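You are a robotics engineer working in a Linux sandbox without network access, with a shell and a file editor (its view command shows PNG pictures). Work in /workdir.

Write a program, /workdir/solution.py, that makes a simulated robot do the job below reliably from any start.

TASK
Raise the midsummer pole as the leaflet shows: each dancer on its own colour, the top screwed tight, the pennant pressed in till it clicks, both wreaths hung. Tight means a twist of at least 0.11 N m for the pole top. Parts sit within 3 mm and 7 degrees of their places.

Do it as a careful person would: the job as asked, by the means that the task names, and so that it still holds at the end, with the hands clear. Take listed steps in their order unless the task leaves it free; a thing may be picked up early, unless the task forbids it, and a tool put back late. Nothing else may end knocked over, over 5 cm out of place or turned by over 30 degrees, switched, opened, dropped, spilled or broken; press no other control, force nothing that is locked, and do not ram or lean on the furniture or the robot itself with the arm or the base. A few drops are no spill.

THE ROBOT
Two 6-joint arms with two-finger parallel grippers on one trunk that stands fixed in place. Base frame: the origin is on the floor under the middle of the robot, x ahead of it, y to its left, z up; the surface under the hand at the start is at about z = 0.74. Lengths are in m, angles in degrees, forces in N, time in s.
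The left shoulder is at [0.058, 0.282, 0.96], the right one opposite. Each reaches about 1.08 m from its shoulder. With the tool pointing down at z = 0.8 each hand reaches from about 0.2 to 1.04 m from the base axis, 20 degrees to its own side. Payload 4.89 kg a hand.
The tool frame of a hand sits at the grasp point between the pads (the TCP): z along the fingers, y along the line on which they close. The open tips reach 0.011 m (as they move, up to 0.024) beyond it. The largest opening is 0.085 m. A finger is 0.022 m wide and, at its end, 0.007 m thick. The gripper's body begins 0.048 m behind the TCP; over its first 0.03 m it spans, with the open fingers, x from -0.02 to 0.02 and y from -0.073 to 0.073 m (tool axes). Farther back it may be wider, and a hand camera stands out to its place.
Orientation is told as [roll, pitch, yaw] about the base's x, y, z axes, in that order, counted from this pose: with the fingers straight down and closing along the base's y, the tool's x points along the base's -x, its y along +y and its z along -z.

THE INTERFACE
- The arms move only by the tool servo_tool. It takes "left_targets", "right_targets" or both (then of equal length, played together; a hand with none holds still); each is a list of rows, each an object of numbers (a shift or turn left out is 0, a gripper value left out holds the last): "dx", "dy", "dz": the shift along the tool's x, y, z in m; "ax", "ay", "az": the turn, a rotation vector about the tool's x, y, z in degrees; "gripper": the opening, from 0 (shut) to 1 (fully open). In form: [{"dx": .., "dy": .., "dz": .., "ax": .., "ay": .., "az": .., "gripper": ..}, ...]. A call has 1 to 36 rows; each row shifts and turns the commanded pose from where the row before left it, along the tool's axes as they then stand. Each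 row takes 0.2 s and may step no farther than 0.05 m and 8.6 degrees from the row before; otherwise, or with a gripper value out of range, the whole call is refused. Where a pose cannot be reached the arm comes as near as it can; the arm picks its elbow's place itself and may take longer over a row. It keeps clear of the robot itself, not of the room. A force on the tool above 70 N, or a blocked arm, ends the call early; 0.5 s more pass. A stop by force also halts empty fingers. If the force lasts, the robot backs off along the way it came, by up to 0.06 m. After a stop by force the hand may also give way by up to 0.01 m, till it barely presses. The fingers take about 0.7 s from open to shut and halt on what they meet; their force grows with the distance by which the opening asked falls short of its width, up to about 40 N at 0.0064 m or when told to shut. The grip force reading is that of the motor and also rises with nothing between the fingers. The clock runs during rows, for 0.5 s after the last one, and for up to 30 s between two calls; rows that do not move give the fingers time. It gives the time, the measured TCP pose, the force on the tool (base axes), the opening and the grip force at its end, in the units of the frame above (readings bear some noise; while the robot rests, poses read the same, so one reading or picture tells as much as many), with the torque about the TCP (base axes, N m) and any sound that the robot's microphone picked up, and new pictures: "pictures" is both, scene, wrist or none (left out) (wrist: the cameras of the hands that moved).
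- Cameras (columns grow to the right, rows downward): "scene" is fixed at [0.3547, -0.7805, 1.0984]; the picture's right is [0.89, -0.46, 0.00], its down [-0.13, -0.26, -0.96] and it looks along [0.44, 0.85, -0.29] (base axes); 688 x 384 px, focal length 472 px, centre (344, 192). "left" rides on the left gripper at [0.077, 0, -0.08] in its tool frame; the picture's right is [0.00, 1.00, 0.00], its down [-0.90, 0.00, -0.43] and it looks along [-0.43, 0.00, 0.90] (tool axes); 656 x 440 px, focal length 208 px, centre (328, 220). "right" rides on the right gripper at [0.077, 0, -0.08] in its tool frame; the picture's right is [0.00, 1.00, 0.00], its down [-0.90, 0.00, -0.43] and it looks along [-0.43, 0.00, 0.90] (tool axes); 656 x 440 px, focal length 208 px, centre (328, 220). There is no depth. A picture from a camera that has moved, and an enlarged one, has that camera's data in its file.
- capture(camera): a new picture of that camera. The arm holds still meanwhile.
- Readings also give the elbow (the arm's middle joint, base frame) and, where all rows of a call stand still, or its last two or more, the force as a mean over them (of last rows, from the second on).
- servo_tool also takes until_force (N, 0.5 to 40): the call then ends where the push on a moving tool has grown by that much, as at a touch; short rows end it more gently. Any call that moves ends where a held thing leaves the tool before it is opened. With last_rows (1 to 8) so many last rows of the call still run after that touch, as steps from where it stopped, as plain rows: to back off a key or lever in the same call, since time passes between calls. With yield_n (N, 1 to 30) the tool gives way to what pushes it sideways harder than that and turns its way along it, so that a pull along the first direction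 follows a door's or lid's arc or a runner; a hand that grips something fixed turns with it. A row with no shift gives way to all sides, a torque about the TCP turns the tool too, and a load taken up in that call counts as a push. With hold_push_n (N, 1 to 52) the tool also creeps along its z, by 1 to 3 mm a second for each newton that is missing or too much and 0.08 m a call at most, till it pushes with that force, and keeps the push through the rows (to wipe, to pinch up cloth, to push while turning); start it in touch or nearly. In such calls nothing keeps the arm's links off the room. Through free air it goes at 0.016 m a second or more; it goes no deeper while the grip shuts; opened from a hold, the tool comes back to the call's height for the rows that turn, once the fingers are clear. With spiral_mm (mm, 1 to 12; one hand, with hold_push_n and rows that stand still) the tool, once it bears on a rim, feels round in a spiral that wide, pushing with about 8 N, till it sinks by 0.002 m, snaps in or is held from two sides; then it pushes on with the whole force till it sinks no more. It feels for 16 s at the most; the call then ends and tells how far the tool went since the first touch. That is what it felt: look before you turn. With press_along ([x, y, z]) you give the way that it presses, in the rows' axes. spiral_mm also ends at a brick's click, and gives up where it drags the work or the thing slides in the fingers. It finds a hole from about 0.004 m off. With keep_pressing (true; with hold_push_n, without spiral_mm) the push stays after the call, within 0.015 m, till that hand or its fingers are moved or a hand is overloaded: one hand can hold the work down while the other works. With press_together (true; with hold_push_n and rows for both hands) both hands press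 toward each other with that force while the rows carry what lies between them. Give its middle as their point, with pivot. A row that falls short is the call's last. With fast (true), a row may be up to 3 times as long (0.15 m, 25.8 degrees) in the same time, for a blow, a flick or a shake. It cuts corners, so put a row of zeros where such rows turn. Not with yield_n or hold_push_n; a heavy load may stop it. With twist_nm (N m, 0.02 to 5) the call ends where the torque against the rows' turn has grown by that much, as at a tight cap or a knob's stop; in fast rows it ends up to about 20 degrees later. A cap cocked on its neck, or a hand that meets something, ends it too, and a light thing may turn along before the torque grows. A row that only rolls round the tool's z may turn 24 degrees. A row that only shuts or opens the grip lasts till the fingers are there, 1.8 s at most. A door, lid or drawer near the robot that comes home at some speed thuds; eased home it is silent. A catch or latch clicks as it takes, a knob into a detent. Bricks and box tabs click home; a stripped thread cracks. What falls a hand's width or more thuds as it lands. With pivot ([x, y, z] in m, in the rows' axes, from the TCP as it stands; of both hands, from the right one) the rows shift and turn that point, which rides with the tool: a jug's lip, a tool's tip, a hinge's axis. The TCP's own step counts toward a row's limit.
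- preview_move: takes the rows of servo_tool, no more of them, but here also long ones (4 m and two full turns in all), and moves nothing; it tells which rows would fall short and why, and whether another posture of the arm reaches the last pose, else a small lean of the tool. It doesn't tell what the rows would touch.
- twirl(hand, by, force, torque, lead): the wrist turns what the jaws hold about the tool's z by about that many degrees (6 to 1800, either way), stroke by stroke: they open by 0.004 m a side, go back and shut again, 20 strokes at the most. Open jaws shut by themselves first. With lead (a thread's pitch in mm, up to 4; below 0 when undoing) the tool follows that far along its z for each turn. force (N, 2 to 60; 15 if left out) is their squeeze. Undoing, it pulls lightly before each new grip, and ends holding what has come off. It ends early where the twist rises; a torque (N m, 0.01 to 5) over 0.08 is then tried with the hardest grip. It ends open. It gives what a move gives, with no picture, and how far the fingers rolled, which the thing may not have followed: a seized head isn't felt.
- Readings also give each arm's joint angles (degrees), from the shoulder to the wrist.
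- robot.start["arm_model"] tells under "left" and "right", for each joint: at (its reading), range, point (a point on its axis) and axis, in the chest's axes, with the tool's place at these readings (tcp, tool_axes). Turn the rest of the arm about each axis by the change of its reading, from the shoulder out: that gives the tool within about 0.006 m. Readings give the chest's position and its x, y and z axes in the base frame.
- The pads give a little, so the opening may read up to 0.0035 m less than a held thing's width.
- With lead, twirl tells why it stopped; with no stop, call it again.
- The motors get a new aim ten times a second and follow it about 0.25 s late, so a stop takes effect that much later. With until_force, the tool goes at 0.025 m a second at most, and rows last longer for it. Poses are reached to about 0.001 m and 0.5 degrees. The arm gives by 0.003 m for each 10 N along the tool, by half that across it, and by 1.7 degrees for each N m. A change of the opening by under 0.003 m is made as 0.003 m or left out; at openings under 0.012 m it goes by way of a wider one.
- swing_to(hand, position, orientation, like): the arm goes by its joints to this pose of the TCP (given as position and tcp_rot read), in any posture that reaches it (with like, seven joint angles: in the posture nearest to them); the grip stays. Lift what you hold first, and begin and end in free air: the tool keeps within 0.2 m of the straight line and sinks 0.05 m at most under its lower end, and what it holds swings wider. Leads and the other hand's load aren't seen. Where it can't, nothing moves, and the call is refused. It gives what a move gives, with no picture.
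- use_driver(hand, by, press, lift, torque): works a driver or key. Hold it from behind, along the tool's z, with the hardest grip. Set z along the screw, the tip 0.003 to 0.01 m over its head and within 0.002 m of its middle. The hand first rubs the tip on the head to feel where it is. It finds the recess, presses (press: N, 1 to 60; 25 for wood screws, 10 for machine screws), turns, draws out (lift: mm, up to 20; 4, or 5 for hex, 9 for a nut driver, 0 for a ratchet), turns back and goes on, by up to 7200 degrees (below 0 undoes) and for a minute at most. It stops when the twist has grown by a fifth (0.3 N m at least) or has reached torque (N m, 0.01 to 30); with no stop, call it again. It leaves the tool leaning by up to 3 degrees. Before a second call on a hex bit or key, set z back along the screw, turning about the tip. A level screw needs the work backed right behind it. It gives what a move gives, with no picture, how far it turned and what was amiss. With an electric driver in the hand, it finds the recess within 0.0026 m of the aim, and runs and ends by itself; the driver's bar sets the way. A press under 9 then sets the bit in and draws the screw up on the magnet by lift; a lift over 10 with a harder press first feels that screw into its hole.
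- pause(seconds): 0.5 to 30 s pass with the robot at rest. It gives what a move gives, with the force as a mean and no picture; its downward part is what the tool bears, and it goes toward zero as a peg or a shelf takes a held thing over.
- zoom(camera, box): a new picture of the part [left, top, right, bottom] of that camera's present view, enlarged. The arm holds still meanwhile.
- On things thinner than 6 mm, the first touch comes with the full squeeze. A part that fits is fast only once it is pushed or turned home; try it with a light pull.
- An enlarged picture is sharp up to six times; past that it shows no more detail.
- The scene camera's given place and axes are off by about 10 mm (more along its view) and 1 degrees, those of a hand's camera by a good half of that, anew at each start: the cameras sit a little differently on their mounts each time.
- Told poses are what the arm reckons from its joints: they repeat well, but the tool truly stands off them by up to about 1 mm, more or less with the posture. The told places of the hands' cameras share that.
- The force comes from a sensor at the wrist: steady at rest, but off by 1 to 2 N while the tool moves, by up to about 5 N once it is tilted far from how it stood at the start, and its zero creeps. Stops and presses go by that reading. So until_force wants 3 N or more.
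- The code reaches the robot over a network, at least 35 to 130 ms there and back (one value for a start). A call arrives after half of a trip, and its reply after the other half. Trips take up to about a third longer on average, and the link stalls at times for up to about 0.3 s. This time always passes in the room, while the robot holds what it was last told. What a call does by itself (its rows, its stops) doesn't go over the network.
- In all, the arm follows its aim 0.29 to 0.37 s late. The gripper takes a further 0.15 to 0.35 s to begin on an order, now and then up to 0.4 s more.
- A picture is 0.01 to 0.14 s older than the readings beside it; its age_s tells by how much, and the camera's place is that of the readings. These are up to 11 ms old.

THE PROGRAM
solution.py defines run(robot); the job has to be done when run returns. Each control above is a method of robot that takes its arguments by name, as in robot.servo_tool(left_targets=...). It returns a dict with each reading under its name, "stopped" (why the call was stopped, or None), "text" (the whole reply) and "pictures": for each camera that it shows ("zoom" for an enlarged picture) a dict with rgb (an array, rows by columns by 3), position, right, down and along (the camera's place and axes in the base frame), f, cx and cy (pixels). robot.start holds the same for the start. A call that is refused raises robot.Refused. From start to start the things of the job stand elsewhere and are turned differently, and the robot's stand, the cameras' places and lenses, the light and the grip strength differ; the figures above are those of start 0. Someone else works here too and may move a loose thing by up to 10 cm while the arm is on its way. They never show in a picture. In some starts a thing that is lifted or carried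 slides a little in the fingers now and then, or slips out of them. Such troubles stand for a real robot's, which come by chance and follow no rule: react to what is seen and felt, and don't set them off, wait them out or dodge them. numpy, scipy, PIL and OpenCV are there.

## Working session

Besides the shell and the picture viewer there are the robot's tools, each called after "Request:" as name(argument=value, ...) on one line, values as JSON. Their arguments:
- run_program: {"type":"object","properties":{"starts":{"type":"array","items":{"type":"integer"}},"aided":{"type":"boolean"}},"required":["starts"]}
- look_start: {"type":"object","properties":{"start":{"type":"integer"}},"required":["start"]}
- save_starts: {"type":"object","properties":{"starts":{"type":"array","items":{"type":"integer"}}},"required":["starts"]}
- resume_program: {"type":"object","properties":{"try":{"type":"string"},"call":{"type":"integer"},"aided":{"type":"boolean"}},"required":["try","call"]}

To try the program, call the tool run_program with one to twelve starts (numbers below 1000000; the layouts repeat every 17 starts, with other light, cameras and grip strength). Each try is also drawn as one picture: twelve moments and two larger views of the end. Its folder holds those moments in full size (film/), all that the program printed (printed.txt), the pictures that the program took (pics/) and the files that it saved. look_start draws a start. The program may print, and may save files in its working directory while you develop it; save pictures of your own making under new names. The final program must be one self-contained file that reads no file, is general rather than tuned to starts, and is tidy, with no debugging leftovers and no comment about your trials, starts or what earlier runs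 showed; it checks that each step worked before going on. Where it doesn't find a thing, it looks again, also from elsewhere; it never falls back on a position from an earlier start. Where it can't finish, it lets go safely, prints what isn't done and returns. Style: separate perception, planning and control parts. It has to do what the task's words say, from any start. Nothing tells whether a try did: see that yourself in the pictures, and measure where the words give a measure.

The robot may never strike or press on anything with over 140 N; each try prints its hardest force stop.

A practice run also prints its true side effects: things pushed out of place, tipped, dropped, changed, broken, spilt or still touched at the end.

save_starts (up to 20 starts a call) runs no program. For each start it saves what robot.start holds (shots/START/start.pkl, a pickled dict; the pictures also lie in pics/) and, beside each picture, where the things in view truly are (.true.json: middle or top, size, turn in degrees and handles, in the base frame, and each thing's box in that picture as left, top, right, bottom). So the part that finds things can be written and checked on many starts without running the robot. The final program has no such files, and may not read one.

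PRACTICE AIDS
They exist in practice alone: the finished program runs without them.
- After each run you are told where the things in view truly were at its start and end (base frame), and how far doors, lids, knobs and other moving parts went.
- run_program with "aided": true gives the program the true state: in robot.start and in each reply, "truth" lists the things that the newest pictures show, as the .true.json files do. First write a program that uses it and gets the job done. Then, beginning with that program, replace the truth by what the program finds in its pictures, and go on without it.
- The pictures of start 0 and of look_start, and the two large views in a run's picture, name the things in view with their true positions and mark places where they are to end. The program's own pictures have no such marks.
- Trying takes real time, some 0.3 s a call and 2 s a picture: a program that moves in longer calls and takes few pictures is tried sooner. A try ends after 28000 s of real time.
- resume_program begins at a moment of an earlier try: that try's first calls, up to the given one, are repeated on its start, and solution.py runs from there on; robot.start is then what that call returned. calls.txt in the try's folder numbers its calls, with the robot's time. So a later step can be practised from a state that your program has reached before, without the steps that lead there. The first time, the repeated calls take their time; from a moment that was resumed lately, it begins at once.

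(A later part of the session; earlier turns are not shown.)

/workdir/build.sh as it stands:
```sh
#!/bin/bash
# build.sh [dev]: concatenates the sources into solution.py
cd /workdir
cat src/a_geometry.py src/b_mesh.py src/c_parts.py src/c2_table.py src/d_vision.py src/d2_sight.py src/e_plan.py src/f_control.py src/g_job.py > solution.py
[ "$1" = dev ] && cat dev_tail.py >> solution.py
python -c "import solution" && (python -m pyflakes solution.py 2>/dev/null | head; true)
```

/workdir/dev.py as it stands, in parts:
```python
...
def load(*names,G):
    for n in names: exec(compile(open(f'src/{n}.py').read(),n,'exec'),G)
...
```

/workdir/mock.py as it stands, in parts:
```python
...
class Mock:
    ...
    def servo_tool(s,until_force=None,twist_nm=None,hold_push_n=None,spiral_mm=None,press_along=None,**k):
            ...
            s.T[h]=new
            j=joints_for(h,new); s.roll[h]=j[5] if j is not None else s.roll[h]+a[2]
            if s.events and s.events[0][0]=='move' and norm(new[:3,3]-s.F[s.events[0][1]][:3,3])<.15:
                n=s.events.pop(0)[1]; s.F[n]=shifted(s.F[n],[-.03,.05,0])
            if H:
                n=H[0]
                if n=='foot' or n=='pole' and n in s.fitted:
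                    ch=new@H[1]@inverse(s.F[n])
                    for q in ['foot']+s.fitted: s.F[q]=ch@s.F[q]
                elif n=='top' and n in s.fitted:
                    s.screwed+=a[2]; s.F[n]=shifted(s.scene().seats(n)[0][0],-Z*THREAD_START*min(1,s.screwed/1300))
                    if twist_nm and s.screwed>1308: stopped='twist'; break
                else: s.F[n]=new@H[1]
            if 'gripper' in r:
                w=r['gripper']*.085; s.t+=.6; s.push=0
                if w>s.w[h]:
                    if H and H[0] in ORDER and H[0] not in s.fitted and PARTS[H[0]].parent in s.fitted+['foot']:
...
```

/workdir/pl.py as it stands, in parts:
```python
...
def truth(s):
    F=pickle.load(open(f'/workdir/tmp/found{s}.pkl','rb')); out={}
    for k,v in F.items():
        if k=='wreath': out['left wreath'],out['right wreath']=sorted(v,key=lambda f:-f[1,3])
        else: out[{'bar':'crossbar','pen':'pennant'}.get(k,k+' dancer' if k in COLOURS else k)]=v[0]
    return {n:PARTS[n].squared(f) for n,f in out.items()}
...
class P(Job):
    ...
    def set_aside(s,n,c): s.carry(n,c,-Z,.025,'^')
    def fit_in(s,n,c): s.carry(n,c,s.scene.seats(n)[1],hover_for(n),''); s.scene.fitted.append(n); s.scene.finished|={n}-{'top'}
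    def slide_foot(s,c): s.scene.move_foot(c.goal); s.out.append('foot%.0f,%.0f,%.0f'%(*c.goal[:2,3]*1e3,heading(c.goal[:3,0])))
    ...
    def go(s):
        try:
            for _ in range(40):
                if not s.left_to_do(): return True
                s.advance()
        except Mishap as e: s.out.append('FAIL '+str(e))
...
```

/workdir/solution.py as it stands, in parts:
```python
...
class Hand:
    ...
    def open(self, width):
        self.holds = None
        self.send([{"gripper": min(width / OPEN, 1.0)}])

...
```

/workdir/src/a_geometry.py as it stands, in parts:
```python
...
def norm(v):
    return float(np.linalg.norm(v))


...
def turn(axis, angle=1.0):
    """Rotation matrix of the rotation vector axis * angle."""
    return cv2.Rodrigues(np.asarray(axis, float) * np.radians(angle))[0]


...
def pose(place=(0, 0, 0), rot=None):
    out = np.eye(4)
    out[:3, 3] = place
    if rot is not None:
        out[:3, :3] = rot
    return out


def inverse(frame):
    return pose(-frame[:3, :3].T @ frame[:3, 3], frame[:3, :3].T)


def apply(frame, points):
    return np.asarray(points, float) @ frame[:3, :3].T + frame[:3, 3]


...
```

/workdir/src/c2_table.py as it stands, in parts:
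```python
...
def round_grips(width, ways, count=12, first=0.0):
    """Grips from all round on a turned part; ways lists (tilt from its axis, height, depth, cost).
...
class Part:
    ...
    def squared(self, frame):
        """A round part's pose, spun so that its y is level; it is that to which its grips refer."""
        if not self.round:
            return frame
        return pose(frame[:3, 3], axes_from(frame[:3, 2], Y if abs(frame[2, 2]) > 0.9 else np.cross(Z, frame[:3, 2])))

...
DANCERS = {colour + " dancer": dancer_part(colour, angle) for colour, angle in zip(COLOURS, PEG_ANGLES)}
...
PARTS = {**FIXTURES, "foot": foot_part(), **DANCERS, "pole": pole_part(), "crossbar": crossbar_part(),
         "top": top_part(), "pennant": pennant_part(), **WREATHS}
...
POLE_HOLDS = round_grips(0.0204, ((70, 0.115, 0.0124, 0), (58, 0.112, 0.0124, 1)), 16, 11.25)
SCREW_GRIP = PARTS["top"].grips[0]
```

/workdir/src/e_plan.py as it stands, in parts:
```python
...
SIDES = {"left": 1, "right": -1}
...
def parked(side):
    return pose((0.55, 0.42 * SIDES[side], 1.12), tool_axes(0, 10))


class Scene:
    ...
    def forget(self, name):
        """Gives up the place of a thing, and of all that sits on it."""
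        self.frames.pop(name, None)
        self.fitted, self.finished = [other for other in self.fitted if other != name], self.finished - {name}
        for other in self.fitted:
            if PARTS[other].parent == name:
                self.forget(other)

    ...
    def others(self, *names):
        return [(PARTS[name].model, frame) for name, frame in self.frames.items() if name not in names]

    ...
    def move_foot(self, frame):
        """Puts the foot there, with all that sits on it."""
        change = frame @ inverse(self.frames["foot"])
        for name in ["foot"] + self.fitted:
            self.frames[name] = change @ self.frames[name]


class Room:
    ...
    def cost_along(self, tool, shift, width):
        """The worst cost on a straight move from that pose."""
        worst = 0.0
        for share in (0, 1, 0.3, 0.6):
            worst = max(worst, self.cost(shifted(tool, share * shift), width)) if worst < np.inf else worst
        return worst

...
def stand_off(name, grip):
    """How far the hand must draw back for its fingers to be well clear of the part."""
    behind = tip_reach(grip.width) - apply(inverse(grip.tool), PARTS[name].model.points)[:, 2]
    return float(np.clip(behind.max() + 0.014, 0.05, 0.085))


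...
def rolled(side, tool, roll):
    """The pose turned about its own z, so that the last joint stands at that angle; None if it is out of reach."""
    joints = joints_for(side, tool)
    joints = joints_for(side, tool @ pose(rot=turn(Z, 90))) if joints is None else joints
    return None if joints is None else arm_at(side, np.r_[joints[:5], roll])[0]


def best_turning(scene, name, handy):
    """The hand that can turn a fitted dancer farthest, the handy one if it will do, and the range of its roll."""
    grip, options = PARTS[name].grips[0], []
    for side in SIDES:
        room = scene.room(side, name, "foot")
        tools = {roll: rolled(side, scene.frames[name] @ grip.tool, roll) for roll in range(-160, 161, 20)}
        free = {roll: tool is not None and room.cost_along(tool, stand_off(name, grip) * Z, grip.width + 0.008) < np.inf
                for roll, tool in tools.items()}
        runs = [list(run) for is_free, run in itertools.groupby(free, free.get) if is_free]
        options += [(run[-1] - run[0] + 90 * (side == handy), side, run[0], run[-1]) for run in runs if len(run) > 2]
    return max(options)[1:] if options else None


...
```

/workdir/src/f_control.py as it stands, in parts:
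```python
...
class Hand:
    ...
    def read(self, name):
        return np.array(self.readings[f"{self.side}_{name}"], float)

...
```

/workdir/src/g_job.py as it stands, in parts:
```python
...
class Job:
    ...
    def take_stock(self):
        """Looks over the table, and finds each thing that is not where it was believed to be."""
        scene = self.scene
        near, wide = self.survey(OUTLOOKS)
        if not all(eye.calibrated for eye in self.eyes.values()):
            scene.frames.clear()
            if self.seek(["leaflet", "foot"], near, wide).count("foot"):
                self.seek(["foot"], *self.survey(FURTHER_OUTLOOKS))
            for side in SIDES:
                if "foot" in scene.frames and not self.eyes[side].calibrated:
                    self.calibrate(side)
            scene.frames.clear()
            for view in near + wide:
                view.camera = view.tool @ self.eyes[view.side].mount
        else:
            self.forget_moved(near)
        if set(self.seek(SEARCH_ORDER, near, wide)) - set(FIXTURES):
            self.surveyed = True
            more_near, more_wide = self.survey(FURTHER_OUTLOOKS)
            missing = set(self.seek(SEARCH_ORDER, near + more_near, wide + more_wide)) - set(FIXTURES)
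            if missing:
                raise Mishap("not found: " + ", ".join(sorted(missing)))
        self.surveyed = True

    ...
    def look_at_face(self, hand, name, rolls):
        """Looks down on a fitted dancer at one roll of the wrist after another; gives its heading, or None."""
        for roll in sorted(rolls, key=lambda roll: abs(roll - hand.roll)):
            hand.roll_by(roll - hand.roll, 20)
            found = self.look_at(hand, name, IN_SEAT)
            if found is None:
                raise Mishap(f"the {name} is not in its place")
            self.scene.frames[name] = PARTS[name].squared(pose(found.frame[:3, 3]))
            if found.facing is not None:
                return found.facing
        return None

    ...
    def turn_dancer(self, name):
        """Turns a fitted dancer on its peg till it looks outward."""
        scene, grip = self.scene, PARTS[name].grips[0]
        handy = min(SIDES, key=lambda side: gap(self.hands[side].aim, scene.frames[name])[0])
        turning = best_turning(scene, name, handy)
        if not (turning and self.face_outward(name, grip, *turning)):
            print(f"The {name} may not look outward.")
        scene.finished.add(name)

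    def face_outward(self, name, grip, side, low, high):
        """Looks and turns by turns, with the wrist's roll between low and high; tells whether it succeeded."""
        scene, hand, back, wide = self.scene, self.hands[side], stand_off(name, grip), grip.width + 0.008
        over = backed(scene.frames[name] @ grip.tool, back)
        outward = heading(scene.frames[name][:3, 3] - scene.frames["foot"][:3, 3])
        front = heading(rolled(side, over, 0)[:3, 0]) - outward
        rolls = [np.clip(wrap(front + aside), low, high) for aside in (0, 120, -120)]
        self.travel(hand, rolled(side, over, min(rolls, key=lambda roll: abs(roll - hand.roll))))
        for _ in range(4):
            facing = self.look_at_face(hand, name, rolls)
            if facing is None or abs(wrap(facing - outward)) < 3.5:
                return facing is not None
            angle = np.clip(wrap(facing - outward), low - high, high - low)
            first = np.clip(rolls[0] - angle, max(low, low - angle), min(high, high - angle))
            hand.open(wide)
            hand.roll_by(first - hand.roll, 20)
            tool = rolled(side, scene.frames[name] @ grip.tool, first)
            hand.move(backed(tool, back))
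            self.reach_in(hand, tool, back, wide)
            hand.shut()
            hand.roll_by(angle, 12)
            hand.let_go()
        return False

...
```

```bash
cd /workdir; grep "foot\|mount" tmp/mock14/trace.txt | head -40 | cut -c1-150; grep "pole" tmp/mock14/trace.txt | head -20 | cut -c1-150
```

```text
  17   19.4     ~ find foot sup 0.53 sc 0.93 at [841.9 -115.9 756.1] yaw -1 zz 1.00
  19   24.9     ~ firm foot sup 1.00 sc 1.00 at [848.4 -110.6 736.6] d [0.3 -0.7 -3.3] [-0.9 -0.3 -0.0]
  21   29.8     ~ firm foot sup 1.00 sc 1.00 at [847.1 -114.0 738.5] d [1.0 -0.9 -1.5] [-0.6 0.3 -0.3]
  23   35.3     ~ firm foot sup 1.00 sc 1.00 at [843.6 -112.3 737.2] d [0.1 -1.8 -2.8] [0.1 0.9 -0.3]
  25   40.6     ~ firm foot sup 1.00 sc 1.00 at [846.4 -108.5 735.5] d [3.0 -1.1 -4.5] [0.5 0.2 0.2]
  27   45.9     ~ firm foot sup 1.00 sc 1.00 at [849.2 -105.5 738.5] d [1.5 0.1 -1.5] [0.1 -0.5 0.0]
  29   50.8     ~ firm foot sup 1.00 sc 1.00 at [846.5 -107.2 736.3] d [0.8 0.1 -3.7] [0.3 -0.8 0.0]
  31   55.3     ~ firm foot sup 1.00 sc 1.00 at [849.3 -108.7 736.1] d [1.8 -3.2 -3.9] [-0.1 -0.5 0.2]
  31   55.3     ~ mount [2.03 -2.98 -4.20] [-0.86 -0.08 0.27] foot [846.0 -109.2 740.0] n 7 miss 0.32
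  34   68.7     ~ firm foot sup 1.00 sc 1.00 at [851.0 -106.8 743.7] d [-0.1 0.3 3.7] [0.6 -0.4 0.0]
  36   73.6     ~ firm foot sup 1.00 sc 1.00 at [849.4 -112.5 746.3] d [-4.5 -1.5 6.3] [0.4 -0.6 0.2]
  38   79.1     ~ firm foot sup 1.00 sc 1.00 at [843.0 -115.6 743.2] d [-2.5 0.5 3.2] [-0.3 -0.1 -0.1]
  40   84.4     ~ firm foot sup 1.00 sc 1.00 at [839.6 -112.6 738.0] d [1.3 0.6 -2.0] [-0.0 0.4 0.1]
  42   89.7     ~ firm foot sup 1.00 sc 1.00 at [838.2 -107.9 741.8] d [-1.0 -1.4 1.8] [0.1 0.7 0.3]
  44   94.6     ~ firm foot sup 1.00 sc 1.00 at [840.2 -108.5 742.6] d [-0.4 -0.1 2.6] [-0.2 0.6 -0.0]
  46  101.1     ~ firm foot sup 1.00 sc 1.00 at [846.5 -105.4 747.6] d [-4.2 -4.6 7.6] [0.9 0.1 0.5]
  46  101.1     ~ mount [0.20 1.63 3.48] [-0.23 0.78 -0.31] foot [845.9 -109.3 740.2] n 7 miss 0.45
  46  101.1     ~ find foot sup 0.99 sc 0.99 at [845.9 -109.4 756.3] yaw 0 zz 1.00
  46  101.1 slide_foot carry(0.3 right w70 c0.0 tilt0 sp16 goal[780 -50 740])
  46  101.1   grasp right foot carry(0.3 right w70 c0.0 tilt0 sp16 goal[780 -50 740])
  49  108.5     ~ level foot sup 1.00 sc 1.00 at [846.1 -109.3 740.0] d [0.2 0.1 -0.2] [0.0 0.1 -0.0]
  57  127.4   ~ level foot sup 0.29 sc 0.98 at [780.8 -49.3 740.2] d [0.8 0.7 0.0] [-0.0 0.0 0.0]
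  67  144.5     ~ level foot sup 0.39 sc 0.97 at [780.5 -48.7 740.2] d [-0.3 0.6 -0.0] [-0.0 -0.0 0.5]
  70  146.4     ~ level foot sup 0.50 sc 0.97 at [780.4 -48.1 740.2] d [-0.1 0.6 -0.0] [-0.0 -0.0 0.5]
  75  154.4   ~ level foot sup 0.38 sc 0.95 at [780.5 -48.6 740.2] d [0.1 -0.4 0.0] [-0.0 -0.0 -0.2]
 128  241.7     ~ level foot sup 0.46 sc 0.99 at [780.2 -48.5 740.2] d [-0.3 0.1 0.0] [-0.0 0.0 0.3]
 131  243.6     ~ level foot sup 0.51 sc 0.99 at [780.1 -47.9 740.2] d [-0.1 0.6 -0.0] [-0.0 -0.0 0.5]
 136  251.2   ~ level foot sup 0.41 sc 0.95 at [780.3 -48.5 740.2] d [0.2 -0.5 0.0] [-0.0 -0.0 -0.6]
 200  338.4     ~ level foot sup 0.27 sc 0.97 at [780.6 -50.3 740.2] d [0.3 -1.9 0.0] [-0.0 -0.1 -0.6]
 203  340.3     ~ level foot sup 0.30 sc 0.97 at [780.4 -49.9 740.2] d [-0.2 0.4 0.0] [-0.0 -0.0 0.2]
 208  347.9   ~ level foot sup 0.31 sc 0.97 at [780.4 -50.5 740.2] d [-0.0 -0.6 0.0] [-0.0 -0.0 -0.6]
 248  426.4     ~ level foot sup 0.29 sc 0.97 at [779.8 -51.1 740.2] d [-0.6 -0.6 -0.0] [-0.0 0.0 -0.7]
 251  428.5     ~ level foot sup 0.28 sc 0.97 at [779.8 -51.3 740.2] d [-0.0 -0.2 -0.0] [-0.0 0.0 -0.1]
 256  436.5   ~ level foot sup 0.25 sc 0.95 at [779.9 -50.9 740.2] d [0.1 0.3 0.0] [-0.0 0.0 0.3]
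 267  455.8     ~ level foot sup 0.38 sc 0.97 at [780.5 -50.4 740.2] d [0.6 0.6 0.0] [0.0 -0.0 0.2]
 270  457.7     ~ level foot sup 0.29 sc 0.98 at [780.2 -51.1 740.2] d [-0.2 -0.7 0.0] [0.0 -0.0 0.9]
 275  465.3   ~ level foot sup 0.35 sc 0.96 at [780.5 -50.3 740.2] d [0.3 0.8 0.0] [-0.0 -0.1 -0.7]
 308  513.0     ~ level foot sup 0.35 sc 0.97 at [780.6 -49.2 740.2] d [0.0 1.1 0.0] [-0.0 -0.0 0.1]
 311  515.1     ~ level foot sup 0.32 sc 0.97 at [780.8 -49.6 740.2] d [0.2 -0.4 0.0] [-0.0 -0.0 -0.0]
 316  523.9   ~ level foot sup 0.29 sc 0.93 at [780.6 -49.4 740.2] d [-0.1 0.1 0.0] [-0.0 -0.0 -0.1]
  46  101.1     ~ find pole sup 0.24 sc 0.86 at [810.9 -392.3 842.5] yaw 90 zz 1.00
 297  488.2 fit_in pole carry(0.1 right w20 c0.0 tilt0 sp16 goal[781 -50 745])
 297  488.2   grasp right pole carry(0.1 right w20 c0.0 tilt0 sp16 goal[781 -50 745])
 301  498.5     ~ keyed pole sup 0.56 sc 0.90 at [810.0 -392.2 746.7] d [-1.2 0.3 -0.0] [0.1 0.1 0.0]
 304  505.6   lift right pole 
 307  513.0     ~ hand pole sup 0.62 sc 0.81 at [781.1 -49.3 826.9] d [-1.1 0.3 -0.6] [-0.1 -1.3 0.0]
 310  515.1     ~ hand pole sup 0.66 sc 0.79 at [780.4 -49.0 776.3] d [-0.0 0.1 0.0] [-0.0 -0.0 -0.0]
 317  523.9   ~ keyed pole sup 0.22 sc 0.80 at [780.6 -50.6 744.7] d [0.0 -1.2 0.0] [0.4 -0.1 0.0]
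 329  545.9     ~ keyed pole sup 0.33 sc 0.85 at [781.3 -51.6 744.7] d [0.5 -0.8 -0.0] [0.5 0.2 0.0]
 349  583.2     ~ keyed pole sup 0.31 sc 0.76 at [781.5 -51.2 744.7] d [0.2 0.4 -0.0] [0.0 0.0 0.0]
 354  591.0   grasp left pole carry(0.5 left w20 c0.0 tilt70 sp16 goal[781 -51 745])
 359  602.5     ~ keyed pole sup 0.30 sc 0.87 at [781.9 -51.5 744.7] d [0.5 -0.3 -0.0] [-0.0 0.1 -0.0]
 403  702.5   MISHAP the top is not on the pole
 416  720.6   grasp left pole carry(0.5 left w20 c0.0 tilt70 sp16 goal[782 -49 745])
 420  728.8     ~ keyed pole sup 0.14 sc 0.74 at [781.3 -50.3 744.7] d [-0.7 -1.4 -0.0] [0.5 -0.2 0.0]
 426  742.9   MISHAP the top is not on the pole
 442  772.5   grasp left pole carry(0.5 left w20 c0.0 tilt70 sp16 goal[781 -50 745])
 446  780.9     ~ keyed pole sup 0.12 sc 0.68 at [780.9 -50.0 744.7] d [-0.4 0.2 0.0] [-0.1 -0.0 -0.0]
 449  786.6     MISHAP the fingers missed the pole
```

```bash
cd /workdir; sed -n '58,67p' tmp/mock14/trace.txt | cut -c1-170; python - <<'E'
import pickle,numpy as np
from solution import *
L=pickle.load(open('tmp/mock14/log.pkl','rb'))['log']
for i in range(49,57):
    n,k,o=L[i]
    if 'right_position' in o: print(i,len(k.get('right_targets',[])),o['right_position'],o['right_tcp_rot'],o['stopped'])
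E
```

```text
  46  101.1     ~ find top sup 0.93 sc 0.98 at [745.0 -270.7 752.6] yaw 102 zz -0.07
  46  101.1     ~ find white dancer sup 0.88 sc 0.87 at [748.1 307.5 766.3] yaw 0 zz 1.00
  46  101.1 slide_foot carry(0.3 right w70 c0.0 tilt0 sp16 goal[780 -50 740])
  46  101.1   grasp right foot carry(0.3 right w70 c0.0 tilt0 sp16 goal[780 -50 740])
  47  107.2     travel right [886.5 -122.6 829.7] ->  lean 0 roll 29
  49  108.5     ~ level foot sup 1.00 sc 1.00 at [846.1 -109.3 740.0] d [0.2 0.1 -0.2] [0.0 0.1 -0.0]
  51  112.7     feel [0.0 -0.0 -50.0] 5 -> 0 at[886.9 -122.5 779.4] F[0.0 0.0 0.0] M[0.00 0.00 0.00] w85.0
  52  114.0     shut ->  at[886.9 -122.5 779.4] F[0.0 0.0 0.0] M[0.00 0.00 0.00] w70.1
  57  127.4   ~ level foot sup 0.29 sc 0.98 at [780.8 -49.3 740.2] d [0.8 0.7 0.0] [-0.0 0.0 0.0]
  57  127.4 fit_in purple dancer carry(0.1 right w23 c0.0 tilt0 sp16 goal[764 1 762])
49 3 [np.float64(0.8869), np.float64(-0.1225), np.float64(0.8294)] [np.float64(-0.0), np.float64(-0.0), np.float64(-18.0)] None
50 13 [np.float64(0.8869), np.float64(-0.1225), np.float64(0.7794)] [np.float64(-0.0), np.float64(-0.0), np.float64(-18.0)] None
51 1 [np.float64(0.8869), np.float64(-0.1225), np.float64(0.7794)] [np.float64(-0.0), np.float64(-0.0), np.float64(-18.0)] None
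52 36 [np.float64(0.805), np.float64(-0.0172), np.float64(0.7801)] [np.float64(-0.0), np.float64(0.0), np.float64(63.7)] None
53 7 [np.float64(0.7933), np.float64(-0.0092), np.float64(0.7801)] [np.float64(0.0), np.float64(0.0), np.float64(72.0)] None
54 1 [np.float64(0.7933), np.float64(-0.0092), np.float64(0.7801)] [np.float64(0.0), np.float64(0.0), np.float64(72.0)] None
55 10 [np.float64(0.7933), np.float64(-0.0092), np.float64(0.8301)] [np.float64(0.0), np.float64(0.0), np.float64(72.0)] None
```

```bash
cd /workdir; cat > ed.py <<'E'
def sub(f,a,b):
    f=f if '.' in f else 'src/'+[n for n in __import__('os').listdir('src') if n.startswith(f+'_')][0]
    s=open(f).read(); assert s.count(a)==1,(f,a,s.count(a)); open(f,'w').write(s.replace(a,b))
E
python - <<'E'
from ed import sub
sub('e','''        change = frame @ inverse(self.frames["foot"])
        for name in ["foot"] + self.fitted:
''','''        change, self.frames["foot"] = frame @ inverse(self.frames["foot"]), frame
        for name in self.fitted:
''')
sub('mock.py',"for q in ['foot']+s.fitted: s.F[q]=ch@s.F[q]","for q in ['foot']+s.fitted: s.F[q]=ch@s.F[q]; s.F[q][:3,:3]=Rotation.from_matrix(s.F[q][:3,:3]).as_matrix()")
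sub('c2','''SCREW_GRIP = PARTS["top"].grips[0]
''','''SCREW_GRIP = PARTS["top"].grips[0]
TURN_GRIP = round_grips(0.0228, ((0, 0.018, 0.002, 0),))[0]     # on a fitted dancer, high above its neighbours
''')
sub('e','''    grip, options = PARTS[name].grips[0], []
    for side in SIDES:
        room = scene.room(side, name, "foot")
        tools = {roll: rolled(side, scene.frames[name] @ grip.tool, roll) for roll in range(-160, 161, 20)}
        free = {roll: tool is not None and room.cost_along(tool, stand_off(name, grip) * Z, grip.width + 0.008) < np.inf
''','''    back, options = stand_off(name, TURN_GRIP), []
    for side in SIDES:
        room = scene.room(side, name, "foot")
        tools = {roll: rolled(side, scene.frames[name] @ TURN_GRIP.tool, roll) for roll in range(-160, 161, 20)}
        free = {roll: tool is not None and room.cost_along(tool, back * Z, TURN_GRIP.width + 0.008) < np.inf
''')
sub('g','''        scene, grip = self.scene, PARTS[name].grips[0]
        handy''','''        scene = self.scene
        handy''')
sub('g',"self.face_outward(name, grip, *turning)","self.face_outward(name, *turning)")
sub('g','''    def face_outward(self, name, grip, side, low, high):
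        """Looks and turns by turns, with the wrist's roll between low and high; tells whether it succeeded."""
        scene, hand, back, wide = self.scene, self.hands[side], stand_off(name, grip), grip.width + 0.008
''','''    def face_outward(self, name, side, low, high):
        """Looks and turns by turns, with the wrist's roll between low and high; tells whether it succeeded."""
        scene, hand, grip = self.scene, self.hands[side], TURN_GRIP
        back, wide = stand_off(name, grip), grip.width + 0.008
''')
sub('g','''        for roll in sorted(rolls, key=lambda roll: abs(roll - hand.roll)):''','''        for roll in sorted(set(rolls), key=lambda roll: abs(roll - hand.roll)):''')
sub('pl.py',"s.scene.finished|={n}-{'top'}","s.scene.finished|={n}-{'top'}-set(DANCERS)\n    def face_outward(s,n,side,lo,hi): s.out+=[f'turn{side[0]}{lo},{hi}']*(hi-lo<280); return True")
E
./build.sh dev; export OMP_NUM_THREADS=1 OPENBLAS_NUM_THREADS=1; (timeout 560 python mock.py 14 drop:pennant > tmp/pa.txt 2>&1 & python pl.py {0..16} 2>&1 | grep -o "^[0-9]* \|turn[^ ]*\|FAIL.*\|may not" | tr '\n' ' ' > tmp/pb.txt; wait); tail -n 12 tmp/pa.txt tmp/pb.txt | cut -c1-600
```

```text
==> tmp/pa.txt <==
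purple 0.1/0.1 red da 0.1/0.2 yellow 0.3/0.2 blue d 0.2/0.2 white  0.1/0.2 pole 0.4/29.9 crossb 0.2/0.2 top 0.9/0.0 Mishap: the pennant slipped out of the fingers
Mishap: no hand can bring the pennant to its place
Mishap: no hand can bring the pennant to its place
Not done: fitting the pennant, fitting the left wreath, fitting the right wreath, pressing the pennant home
at ['353']
sim 682 cpu 117 calls 381
facing [-1, 0, 1, 0, 0] fitted 8 screwed 1332

==> tmp/pb.txt <==
0  1  2  3  4  5  6  7  8  9  10  11  12  13  14  15  16  
```

```bash
cd /workdir; cat > pd.py <<'E'
# drop statistics with the plan-only harness: pd.py seed count
from pl import *
import copy
rng=np.random.default_rng(int(sys.argv[1]))
class Done(Exception): pass
class D(P):
    def fit_in(s,n,c):
        if n==s.target and not s.dropped:
            s.dropped=True; part=PARTS[n]; a,b=s.scene.frames[n][:3,3],c.goal[:3,3]; s.scene.forget(n)
            taken=cKDTree(np.vstack([apply(f,m.cloud) for m,f in s.scene.others()]))
            for _ in range(200):
                p=a+(b-a)*rng.uniform(0,1)+rng.normal(0,.03,3); rs=part.fallen or part.laid
                f=pose((p[0],p[1],.74),turn(Z,rng.uniform(0,360)))@rs[rng.integers(len(rs))]
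                if p[0]>.64 and taken.query(apply(f,part.model.cloud))[0].min()>.007 and norm(p[:2]-s.scene.frames['foot'][:2,3])>.08: break
            s.scene.frames[n]=part.squared(f); s.out=['at%.0f,%.0f'%tuple(p[:2]*1e3)]; s.hands[c.side].aim=parked(c.side); return
        P.fit_in(s,n,c)
        if n==s.target: raise Done
    def face_outward(s,*a): return True
names=sys.argv[3:] or ['pole','pennant','red dancer','top','crossbar','left wreath']
for i in range(int(sys.argv[2])):
    l=int(rng.integers(17)); d=D(truth(l)); d.target,d.dropped=names[i%len(names)].replace('_',' '),False
    try: d.go()
    except Done: pass
    print(d.target,l,*[o for o in d.out],flush=True)
E
export OMP_NUM_THREADS=1 OPENBLAS_NUM_THREADS=1; nohup nice python pd.py 1 96 > tmp/pd1.txt 2>&1 &
```

```text
(no output)
```

Request:
run_program(starts=[25,31,28,33,29,27,19,24])

```text
start 25: the program ran to its end; ended at 256 s after 98 calls; force stops 0; side effects: none; picture: runs/018_start25/film.png
truly, at the start (base frame, m): maypole foot middle [0.733, -0.007, 0.756], turned -19.0 degrees; peg dancer middle [0.71, 0.157, 0.766], turned 6.0 degrees; peg dancer middle [0.979, -0.025, 0.766], turned -51.0 degrees; peg dancer middle [0.868, 0.315, 0.766], turned 160.0 degrees; peg dancer middle [0.88, 0.116, 0.766], turned -111.0 degrees; peg dancer middle [1.019, 0.322, 0.766], turned -10.0 degrees; garlanded pole middle [0.81, -0.29, 0.842], turned -90.0 degrees; crossbar middle [0.72, -0.255, 0.746], turned 97.0 degrees; flower wreath middle [0.852, 0.408, 0.751], turned 152.0 degrees; flower wreath middle [0.734, 0.351, 0.747], turned 116.0 degrees; pole top middle [0.914, -0.075, 0.752], turned 19.0 degrees; pennant middle [0.835, -0.206, 0.777], turned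 10.0 degrees
truly, at the end (base frame, m): maypole foot middle [0.733, -0.007, 0.756], turned -19.0 degrees; peg dancer middle [0.71, 0.157, 0.766], turned 6.0 degrees; peg dancer middle [0.979, -0.025, 0.766], turned -51.0 degrees; peg dancer middle [0.868, 0.315, 0.766], turned 160.0 degrees; peg dancer middle [0.88, 0.116, 0.766], turned -111.0 degrees; peg dancer middle [1.019, 0.322, 0.766], turned -10.0 degrees; garlanded pole middle [0.81, -0.29, 0.842], turned -90.0 degrees; crossbar middle [0.72, -0.255, 0.746], turned 97.0 degrees; flower wreath middle [0.852, 0.408, 0.751], turned 152.0 degrees; flower wreath middle [0.734, 0.351, 0.747], turned 116.0 degrees; pole top middle [0.914, -0.075, 0.752], turned 19.0 degrees; pennant middle [0.835, -0.206, 0.777], turned 10.0 degrees; address label middle [0.785, 0.62, 0.815], turned -90.0 degrees
Mishap: the pictures of the foot do not agree
Mishap: the pictures of the foot do not agree
Mishap: the pictures of the foot do not agree
Not done: fitting the purple dancer, fitting the red dancer, fitting the blue dancer, fitting the yellow dancer, fitting the white dancer, fitting the pole, fitting the crossbar, fitting the top, fitting the pennant, fitting the left wreath, fitting the right wreath, turning the purple dancer outward, turning the red dancer outward, turning the blue dancer outward, turning the yellow dancer outward, turning the white dancer outward, tightening the top, pressing the pennant home
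at ['31', '60', '97']
sim 256 cpu 55 calls 99

start 31: the program ran to its end; ended at 1468 s after 751 calls; force stops 0; side effects: none; picture: runs/018_start31/film.png
truly, at the start (base frame, m): maypole foot middle [0.845, -0.11, 0.756], turned -2.0 degrees; peg dancer middle [0.897, 0.188, 0.766], turned -23.0 degrees; peg dancer middle [1.04, 0.001, 0.766], turned -50.0 degrees; peg dancer middle [0.728, 0.26, 0.766], turned 80.0 degrees; peg dancer middle [0.748, 0.308, 0.766], turned -12.0 degrees; peg dancer middle [0.679, -0.036, 0.766], turned 125.0 degrees; garlanded pole middle [0.81, -0.39, 0.842], turned -90.0 degrees; crossbar middle [0.65, -0.329, 0.746], turned 86.0 degrees; flower wreath middle [0.715, 0.13, 0.747], turned 105.0 degrees; flower wreath middle [0.869, 0.394, 0.747], turned 57.0 degrees; pole top middle [0.743, -0.269, 0.752], turned -73.0 degrees; pennant middle [0.835, -0.306, 0.777], turned 10.0 degrees; address label middle [0.785, 0.52, 0.815], turned -90.0 degrees
truly, at the end (base frame, m): maypole foot middle [0.741, -0.03, 0.756], turned -91.0 degrees; peg dancer middle [0.794, -0.03, 0.788], turned 89.0 degrees; peg dancer middle [0.759, 0.021, 0.788], turned 161.0 degrees; peg dancer middle [0.699, 0.002, 0.788], turned -129.0 degrees; peg dancer middle [0.698, -0.06, 0.788], turned -58.0 degrees; peg dancer middle [0.757, -0.08, 0.788], turned 19.0 degrees; garlanded pole middle [0.741, -0.03, 0.84], turned -91.0 degrees; crossbar middle [0.741, -0.03, 0.918], turned 90.0 degrees; flower wreath middle [0.741, -0.102, 0.886], turned 90.0 degrees; flower wreath middle [0.742, 0.042, 0.886], turned 90.0 degrees; pole top middle [0.741, -0.03, 0.951], turned 137.0 degrees; pennant middle [0.74, -0.054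, 1.0], turned -91.0 degrees; address label middle [0.785, 0.52, 0.815], turned -90.0 degrees; label feeder middle [0.811, 0.52, 0.777], turned -90.0 degrees
truly, parts that move: green mailer right inner wall turns from 90 (shut) to 0 (open) degrees: 0 at the start, 0 to 0 on the way, 0 at the end; green mailer right wall top turns from 90 (shut) to 0 (open) degrees: 0 at the start, 0 to 0 on the way, 0 at the end
Mishap: the left wreath does not go in
Mishap: the crossbar is not where it was
The pole stands.
at ['522', '592']
sim 1468 cpu 148 calls 752

start 28: the program ran to its end; ended at 987 s after 476 calls; force stops 0; side effects: none; picture: runs/018_start28/film.png
truly, at the start (base frame, m): maypole foot middle [0.79, 0.082, 0.756], turned 175.0 degrees; peg dancer middle [0.724, 0.302, 0.766], turned -61.0 degrees; peg dancer middle [0.661, 0.183, 0.766], turned 164.0 degrees; peg dancer middle [0.72, 0.209, 0.766], turned 77.0 degrees; peg dancer middle [0.654, 0.47, 0.766], turned 130.0 degrees; peg dancer middle [0.753, 0.35, 0.766], turned 146.0 degrees; garlanded pole middle [0.81, -0.24, 0.842], turned -90.0 degrees; crossbar middle [0.888, -0.067, 0.746], turned -10.0 degrees; flower wreath middle [0.986, 0.439, 0.747], turned -58.0 degrees; flower wreath middle [0.829, 0.265, 0.747], turned -103.0 degrees; pole top middle [0.954, -0.164, 0.752], turned 109.0 degrees; pennant middle [0.835, -0.156, 0.777], turned 10.0 degrees; address label middle [0.785, 0.67, 0.815], turned -90.0 degrees; label feeder middle [0.811, 0.67, 0.777], turned -90.0 degrees
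truly, at the end (base frame, m): maypole foot middle [0.719, 0.009, 0.756], turned 91.0 degrees; peg dancer middle [0.666, 0.008, 0.788], turned -88.0 degrees; peg dancer middle [0.703, -0.042, 0.788], turned -15.0 degrees; peg dancer middle [0.763, -0.022, 0.788], turned 54.0 degrees; peg dancer middle [0.761, 0.04, 0.788], turned 127.0 degrees; peg dancer middle [0.702, 0.059, 0.788], turned -158.0 degrees; garlanded pole middle [0.719, 0.008, 0.84], turned -92.0 degrees; crossbar middle [0.719, 0.008, 0.918], turned 88.0 degrees; flower wreath middle [0.986, 0.439, 0.747], turned -58.0 degrees; flower wreath middle [0.829, 0.265, 0.747], turned -103.0 degrees; pole top middle [0.719, 0.008, 0.951], turned 137.0 degrees; pennant middle [0.705, -0.135, 0.742], turned 40.0 degrees
truly, parts that move: green mailer right inner wall turns from 90 (shut) to 0 (open) degrees: 0 at the start, 0 to 0 on the way, 0 at the end; green mailer right wall top turns from 90 (shut) to 0 (open) degrees: 0 at the start, 0 to 0 on the way, 0 at the end
Mishap: the yellow dancer slipped out of the fingers
Mishap: the pennant slipped out of the fingers
Mishap: no hand can bring the pennant to its place
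Not done: fitting the pennant, fitting the left wreath, fitting the right wreath, pressing the pennant home
at ['70', '462']
sim 987 cpu 134 calls 477

start 33: the program ran to its end; ended at 1091 s after 528 calls; force stops 0; side effects: none; picture: runs/018_start33/film.png
truly, at the start (base frame, m): maypole foot middle [0.83, -0.128, 0.756], turned -16.0 degrees; peg dancer middle [0.649, -0.137, 0.766], turned -91.0 degrees; peg dancer middle [0.836, 0.021, 0.766], turned -170.0 degrees; peg dancer middle [0.761, 0.073, 0.766], turned -128.0 degrees; peg dancer middle [0.786, 0.404, 0.766], turned 82.0 degrees; peg dancer middle [0.934, 0.023, 0.766], turned -27.0 degrees; garlanded pole middle [0.81, -0.34, 0.842], turned -90.0 degrees; crossbar middle [0.711, -0.176, 0.746], turned -91.0 degrees; flower wreath middle [0.817, 0.204, 0.747], turned 156.0 degrees; flower wreath middle [0.987, 0.318, 0.747], turned 173.0 degrees; pole top middle [0.888, -0.351, 0.752], turned 176.0 degrees; pennant middle [0.835, -0.256, 0.777], turned 10.0 degrees; address label middle [0.785, 0.57, 0.815], turned -90.0 degrees
truly, at the end (base frame, m): maypole foot middle [0.736, -0.061, 0.756], turned -89.0 degrees; peg dancer middle [0.789, -0.059, 0.788], turned 92.0 degrees; peg dancer middle [0.751, -0.01, 0.788], turned 162.0 degrees; peg dancer middle [0.693, -0.031, 0.788], turned -127.0 degrees; peg dancer middle [0.694, -0.093, 0.788], turned -52.0 degrees; peg dancer middle [0.753, -0.111, 0.788], turned 19.0 degrees; garlanded pole middle [0.736, -0.061, 0.84], turned -90.0 degrees; crossbar middle [0.736, -0.061, 0.918], turned -90.0 degrees; flower wreath middle [0.77, 0.149, 0.747], turned 96.0 degrees; flower wreath middle [0.86, 0.09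, 0.747], turned 113.0 degrees; pole top middle [0.736, -0.061, 0.951], turned 140.0 degrees; pennant middle [0.916, 0.0, 0.742], turned -65.0 degrees; address label middle [0.785, 0.57, 0.815], turned -90.0 degrees
truly, parts that move: green mailer right inner wall turns from 90 (shut) to 0 (open) degrees: 0 at the start, 0 to 0 on the way, 0 at the end; green mailer right wall top turns from 90 (shut) to 0 (open) degrees: 0 at the start, 0 to 0 on the way, 0 at the end
Mishap: the pennant is not in its place
Mishap: no hand can bring the pennant to its place
Mishap: no hand can bring the pennant to its place
Not done: fitting the pennant, fitting the left wreath, fitting the right wreath, pressing the pennant home
at ['499']
sim 1091 cpu 141 calls 529

start 29: the program ran to its end; ended at 1153 s after 557 calls; force stops 0; side effects: none; picture: runs/018_start29/film.png
truly, at the start (base frame, m): maypole foot middle [0.878, 0.05, 0.756], turned 145.0 degrees; peg dancer middle [0.783, 0.25, 0.766], turned -127.0 degrees; peg dancer middle [0.685, 0.014, 0.766], turned 152.0 degrees; peg dancer middle [0.644, 0.2, 0.766], turned 117.0 degrees; peg dancer middle [0.843, 0.268, 0.766], turned -77.0 degrees; peg dancer middle [0.818, 0.201, 0.766], turned -69.0 degrees; garlanded pole middle [0.81, -0.19, 0.842], turned -90.0 degrees; crossbar middle [0.666, -0.182, 0.746], turned -104.0 degrees; flower wreath middle [0.805, 0.577, 0.747], turned -61.0 degrees; flower wreath middle [0.711, 0.109, 0.747], turned 115.0 degrees; pole top middle [0.95, -0.292, 0.752], turned -176.0 degrees; pennant middle [0.835, -0.106, 0.777], turned 10.0 degrees
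truly, at the end (base frame, m): maypole foot middle [0.721, -0.008, 0.756], turned 90.0 degrees; peg dancer middle [0.669, -0.008, 0.788], turned -89.0 degrees; peg dancer middle [0.705, -0.058, 0.788], turned -15.0 degrees; peg dancer middle [0.764, -0.039, 0.788], turned 51.0 degrees; peg dancer middle [0.764, 0.023, 0.788], turned 126.0 degrees; peg dancer middle [0.706, 0.042, 0.788], turned -162.0 degrees; garlanded pole middle [0.722, -0.008, 0.84], turned -92.0 degrees; crossbar middle [0.722, -0.008, 0.918], turned -92.0 degrees; flower wreath middle [0.724, 0.065, 0.886], turned 88.0 degrees; flower wreath middle [0.719, -0.08, 0.886], turned 89.0 degrees; pole top middle [0.722, -0.008, 0.951], turned -111.0 degrees; pennant middle [0.724, 0.017, 1.0], turned 85.0 degrees
truly, parts that move: green mailer right inner wall turns from 90 (shut) to 0 (open) degrees: 0 at the start, 0 to 0 on the way, 0 at the end; green mailer right wall top turns from 90 (shut) to 0 (open) degrees: 0 at the start, 0 to 0 on the way, 0 at the end
The pole stands.
sim 1153 cpu 122 calls 558

start 27: the program ran to its end; ended at 1127 s after 538 calls; force stops 0; side effects: none; picture: runs/018_start27/film.png
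truly, at the start (base frame, m): maypole foot middle [0.86, 0.005, 0.756], turned 18.0 degrees; peg dancer middle [0.863, 0.159, 0.766], turned 71.0 degrees; peg dancer middle [0.834, 0.273, 0.766], turned -114.0 degrees; peg dancer middle [0.784, 0.129, 0.766], turned 82.0 degrees; peg dancer middle [0.686, 0.309, 0.766], turned -30.0 degrees; peg dancer middle [0.756, 0.308, 0.766], turned -36.0 degrees; garlanded pole middle [0.81, -0.29, 0.842], turned -90.0 degrees; crossbar middle [0.808, -0.126, 0.746], turned 173.0 degrees; flower wreath middle [0.897, 0.325, 0.747], turned -2.0 degrees; flower wreath middle [0.693, 0.12, 0.747], turned 122.0 degrees; pole top middle [0.669, -0.08, 0.752], turned -171.0 degrees; pennant middle [0.835, -0.206, 0.777], turned 10.0 degrees
truly, at the end (base frame, m): maypole foot middle [0.754, 0.0, 0.756], turned 86.0 degrees; peg dancer middle [0.702, 0.003, 0.788], turned -94.0 degrees; peg dancer middle [0.735, -0.049, 0.788], turned -24.0 degrees; peg dancer middle [0.795, -0.034, 0.788], turned 48.0 degrees; peg dancer middle [0.799, 0.027, 0.788], turned 122.0 degrees; peg dancer middle [0.741, 0.051, 0.788], turned -168.0 degrees; garlanded pole middle [0.755, 0.0, 0.84], turned -93.0 degrees; crossbar middle [0.755, 0.0, 0.918], turned -93.0 degrees; flower wreath middle [0.76, 0.07, 0.886], turned 86.0 degrees; flower wreath middle [0.75, -0.072, 0.886], turned 86.0 degrees; pole top middle [0.755, 0.0, 0.951], turned 67.0 degrees; pennant middle [0.756, 0.024, 1.0], turned 85.0 degrees; address label middle [0.785, 0.62, 0.815], turned -90.0 degrees
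Mishap: the foot is not where it was
The pole stands.
at ['52']
sim 1127 cpu 131 calls 539

start 19: the program ran to its end; ended at 1130 s after 554 calls; force stops 0; side effects: none; picture: runs/018_start19/film.png
truly, at the start (base frame, m): maypole foot middle [0.881, 0.104, 0.756], turned 149.0 degrees; peg dancer middle [0.917, 0.302, 0.766], turned 43.0 degrees; peg dancer middle [0.665, 0.475, 0.766], turned -153.0 degrees; peg dancer middle [0.764, 0.244, 0.766], turned 74.0 degrees; peg dancer middle [0.877, 0.38, 0.766], turned -81.0 degrees; peg dancer middle [0.714, 0.253, 0.766], turned -20.0 degrees; garlanded pole middle [0.81, -0.24, 0.842], turned -90.0 degrees; crossbar middle [0.708, -0.186, 0.746], turned -53.0 degrees; flower wreath middle [0.668, 0.392, 0.747], turned 33.0 degrees; flower wreath middle [0.793, 0.337, 0.747], turned -115.0 degrees; pole top middle [0.669, 0.065, 0.752], turned 2.0 degrees; pennant middle [0.835, -0.156, 0.777], turned 10.0 degrees
truly, at the end (base frame, m): maypole foot middle [0.74, -0.03, 0.756], turned 90.0 degrees; peg dancer middle [0.687, -0.031, 0.788], turned -90.0 degrees; peg dancer middle [0.724, -0.081, 0.788], turned -15.0 degrees; peg dancer middle [0.784, -0.061, 0.788], turned 53.0 degrees; peg dancer middle [0.783, 0.001, 0.788], turned 125.0 degrees; peg dancer middle [0.724, 0.02, 0.788], turned -164.0 degrees; garlanded pole middle [0.74, -0.03, 0.84], turned -91.0 degrees; crossbar middle [0.74, -0.03, 0.918], turned -91.0 degrees; flower wreath middle [0.741, 0.042, 0.886], turned 89.0 degrees; flower wreath middle [0.74, -0.101, 0.886], turned 89.0 degrees; pole top middle [0.74, -0.03, 0.951], turned 137.0 degrees; pennant middle [0.742, -0.006, 1.0], turned 87.0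 degrees
truly, parts that move: green mailer right inner wall turns from 90 (shut) to 0 (open) degrees: 0 at the start, 0 to 0 on the way, 0 at the end; green mailer right wall top turns from 90 (shut) to 0 (open) degrees: 0 at the start, 0 to 0 on the way, 0 at the end
The pole stands.
sim 1130 cpu 130 calls 555

start 24: the program ran to its end; ended at 1174 s after 587 calls; force stops 0; side effects: none; picture: runs/018_start24/film.png
truly, at the start (base frame, m): maypole foot middle [0.882, 0.055, 0.756], turned -38.0 degrees; peg dancer middle [0.949, 0.22, 0.766], turned 19.0 degrees; peg dancer middle [0.679, 0.259, 0.766], turned -8.0 degrees; peg dancer middle [0.675, 0.073, 0.766], turned -92.0 degrees; peg dancer middle [0.799, 0.288, 0.766], turned -21.0 degrees; peg dancer middle [0.835, -0.102, 0.766], turned 5.0 degrees; garlanded pole middle [0.81, -0.29, 0.842], turned -90.0 degrees; crossbar middle [0.684, -0.186, 0.746], turned -46.0 degrees; flower wreath middle [0.938, 0.375, 0.747], turned 25.0 degrees; flower wreath middle [0.878, 0.213, 0.747], turned 96.0 degrees; pole top middle [0.968, -0.262, 0.752], turned 88.0 degrees; pennant middle [0.835, -0.206, 0.777], turned 10.0 degrees; address label middle [0.785, 0.62, 0.815], turned -90.0 degrees; label feeder middle [0.811, 0.62, 0.777], turned -90.0 degrees
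truly, at the end (base frame, m): maypole foot middle [0.738, -0.029, 0.756], turned -89.0 degrees; peg dancer middle [0.791, -0.027, 0.788], turned 94.0 degrees; peg dancer middle [0.753, 0.021, 0.788], turned 160.0 degrees; peg dancer middle [0.694, 0.001, 0.788], turned -127.0 degrees; peg dancer middle [0.696, -0.061, 0.788], turned -55.0 degrees; peg dancer middle [0.755, -0.079, 0.788], turned 20.0 degrees; garlanded pole middle [0.738, -0.029, 0.84], turned -87.0 degrees; crossbar middle [0.738, -0.029, 0.918], turned -87.0 degrees; flower wreath middle [0.734, 0.044, 0.886], turned 93.0 degrees; flower wreath middle [0.683, -0.095, 0.758], turned 64.0 degrees; pole top middle [0.738, -0.029, 0.951], turned -173.0 degrees; pennant middle [0.739, -0.053, 1.0], turned -86.0 degrees; address label middle [0.785, 0.62, 0.815], turned -90.0 degrees
truly, parts that move: green mailer right inner wall turns from 90 (shut) to 0 (open) degrees: 0 at the start, 0 to 0 on the way, 0 at the end
Mishap: the crossbar is not where it was
Mishap: the right wreath is not in its place
Mishap: no hand can bring the right wreath to its place
Not done: fitting the right wreath
at ['302', '568']
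sim 1174 cpu 154 calls 588
```

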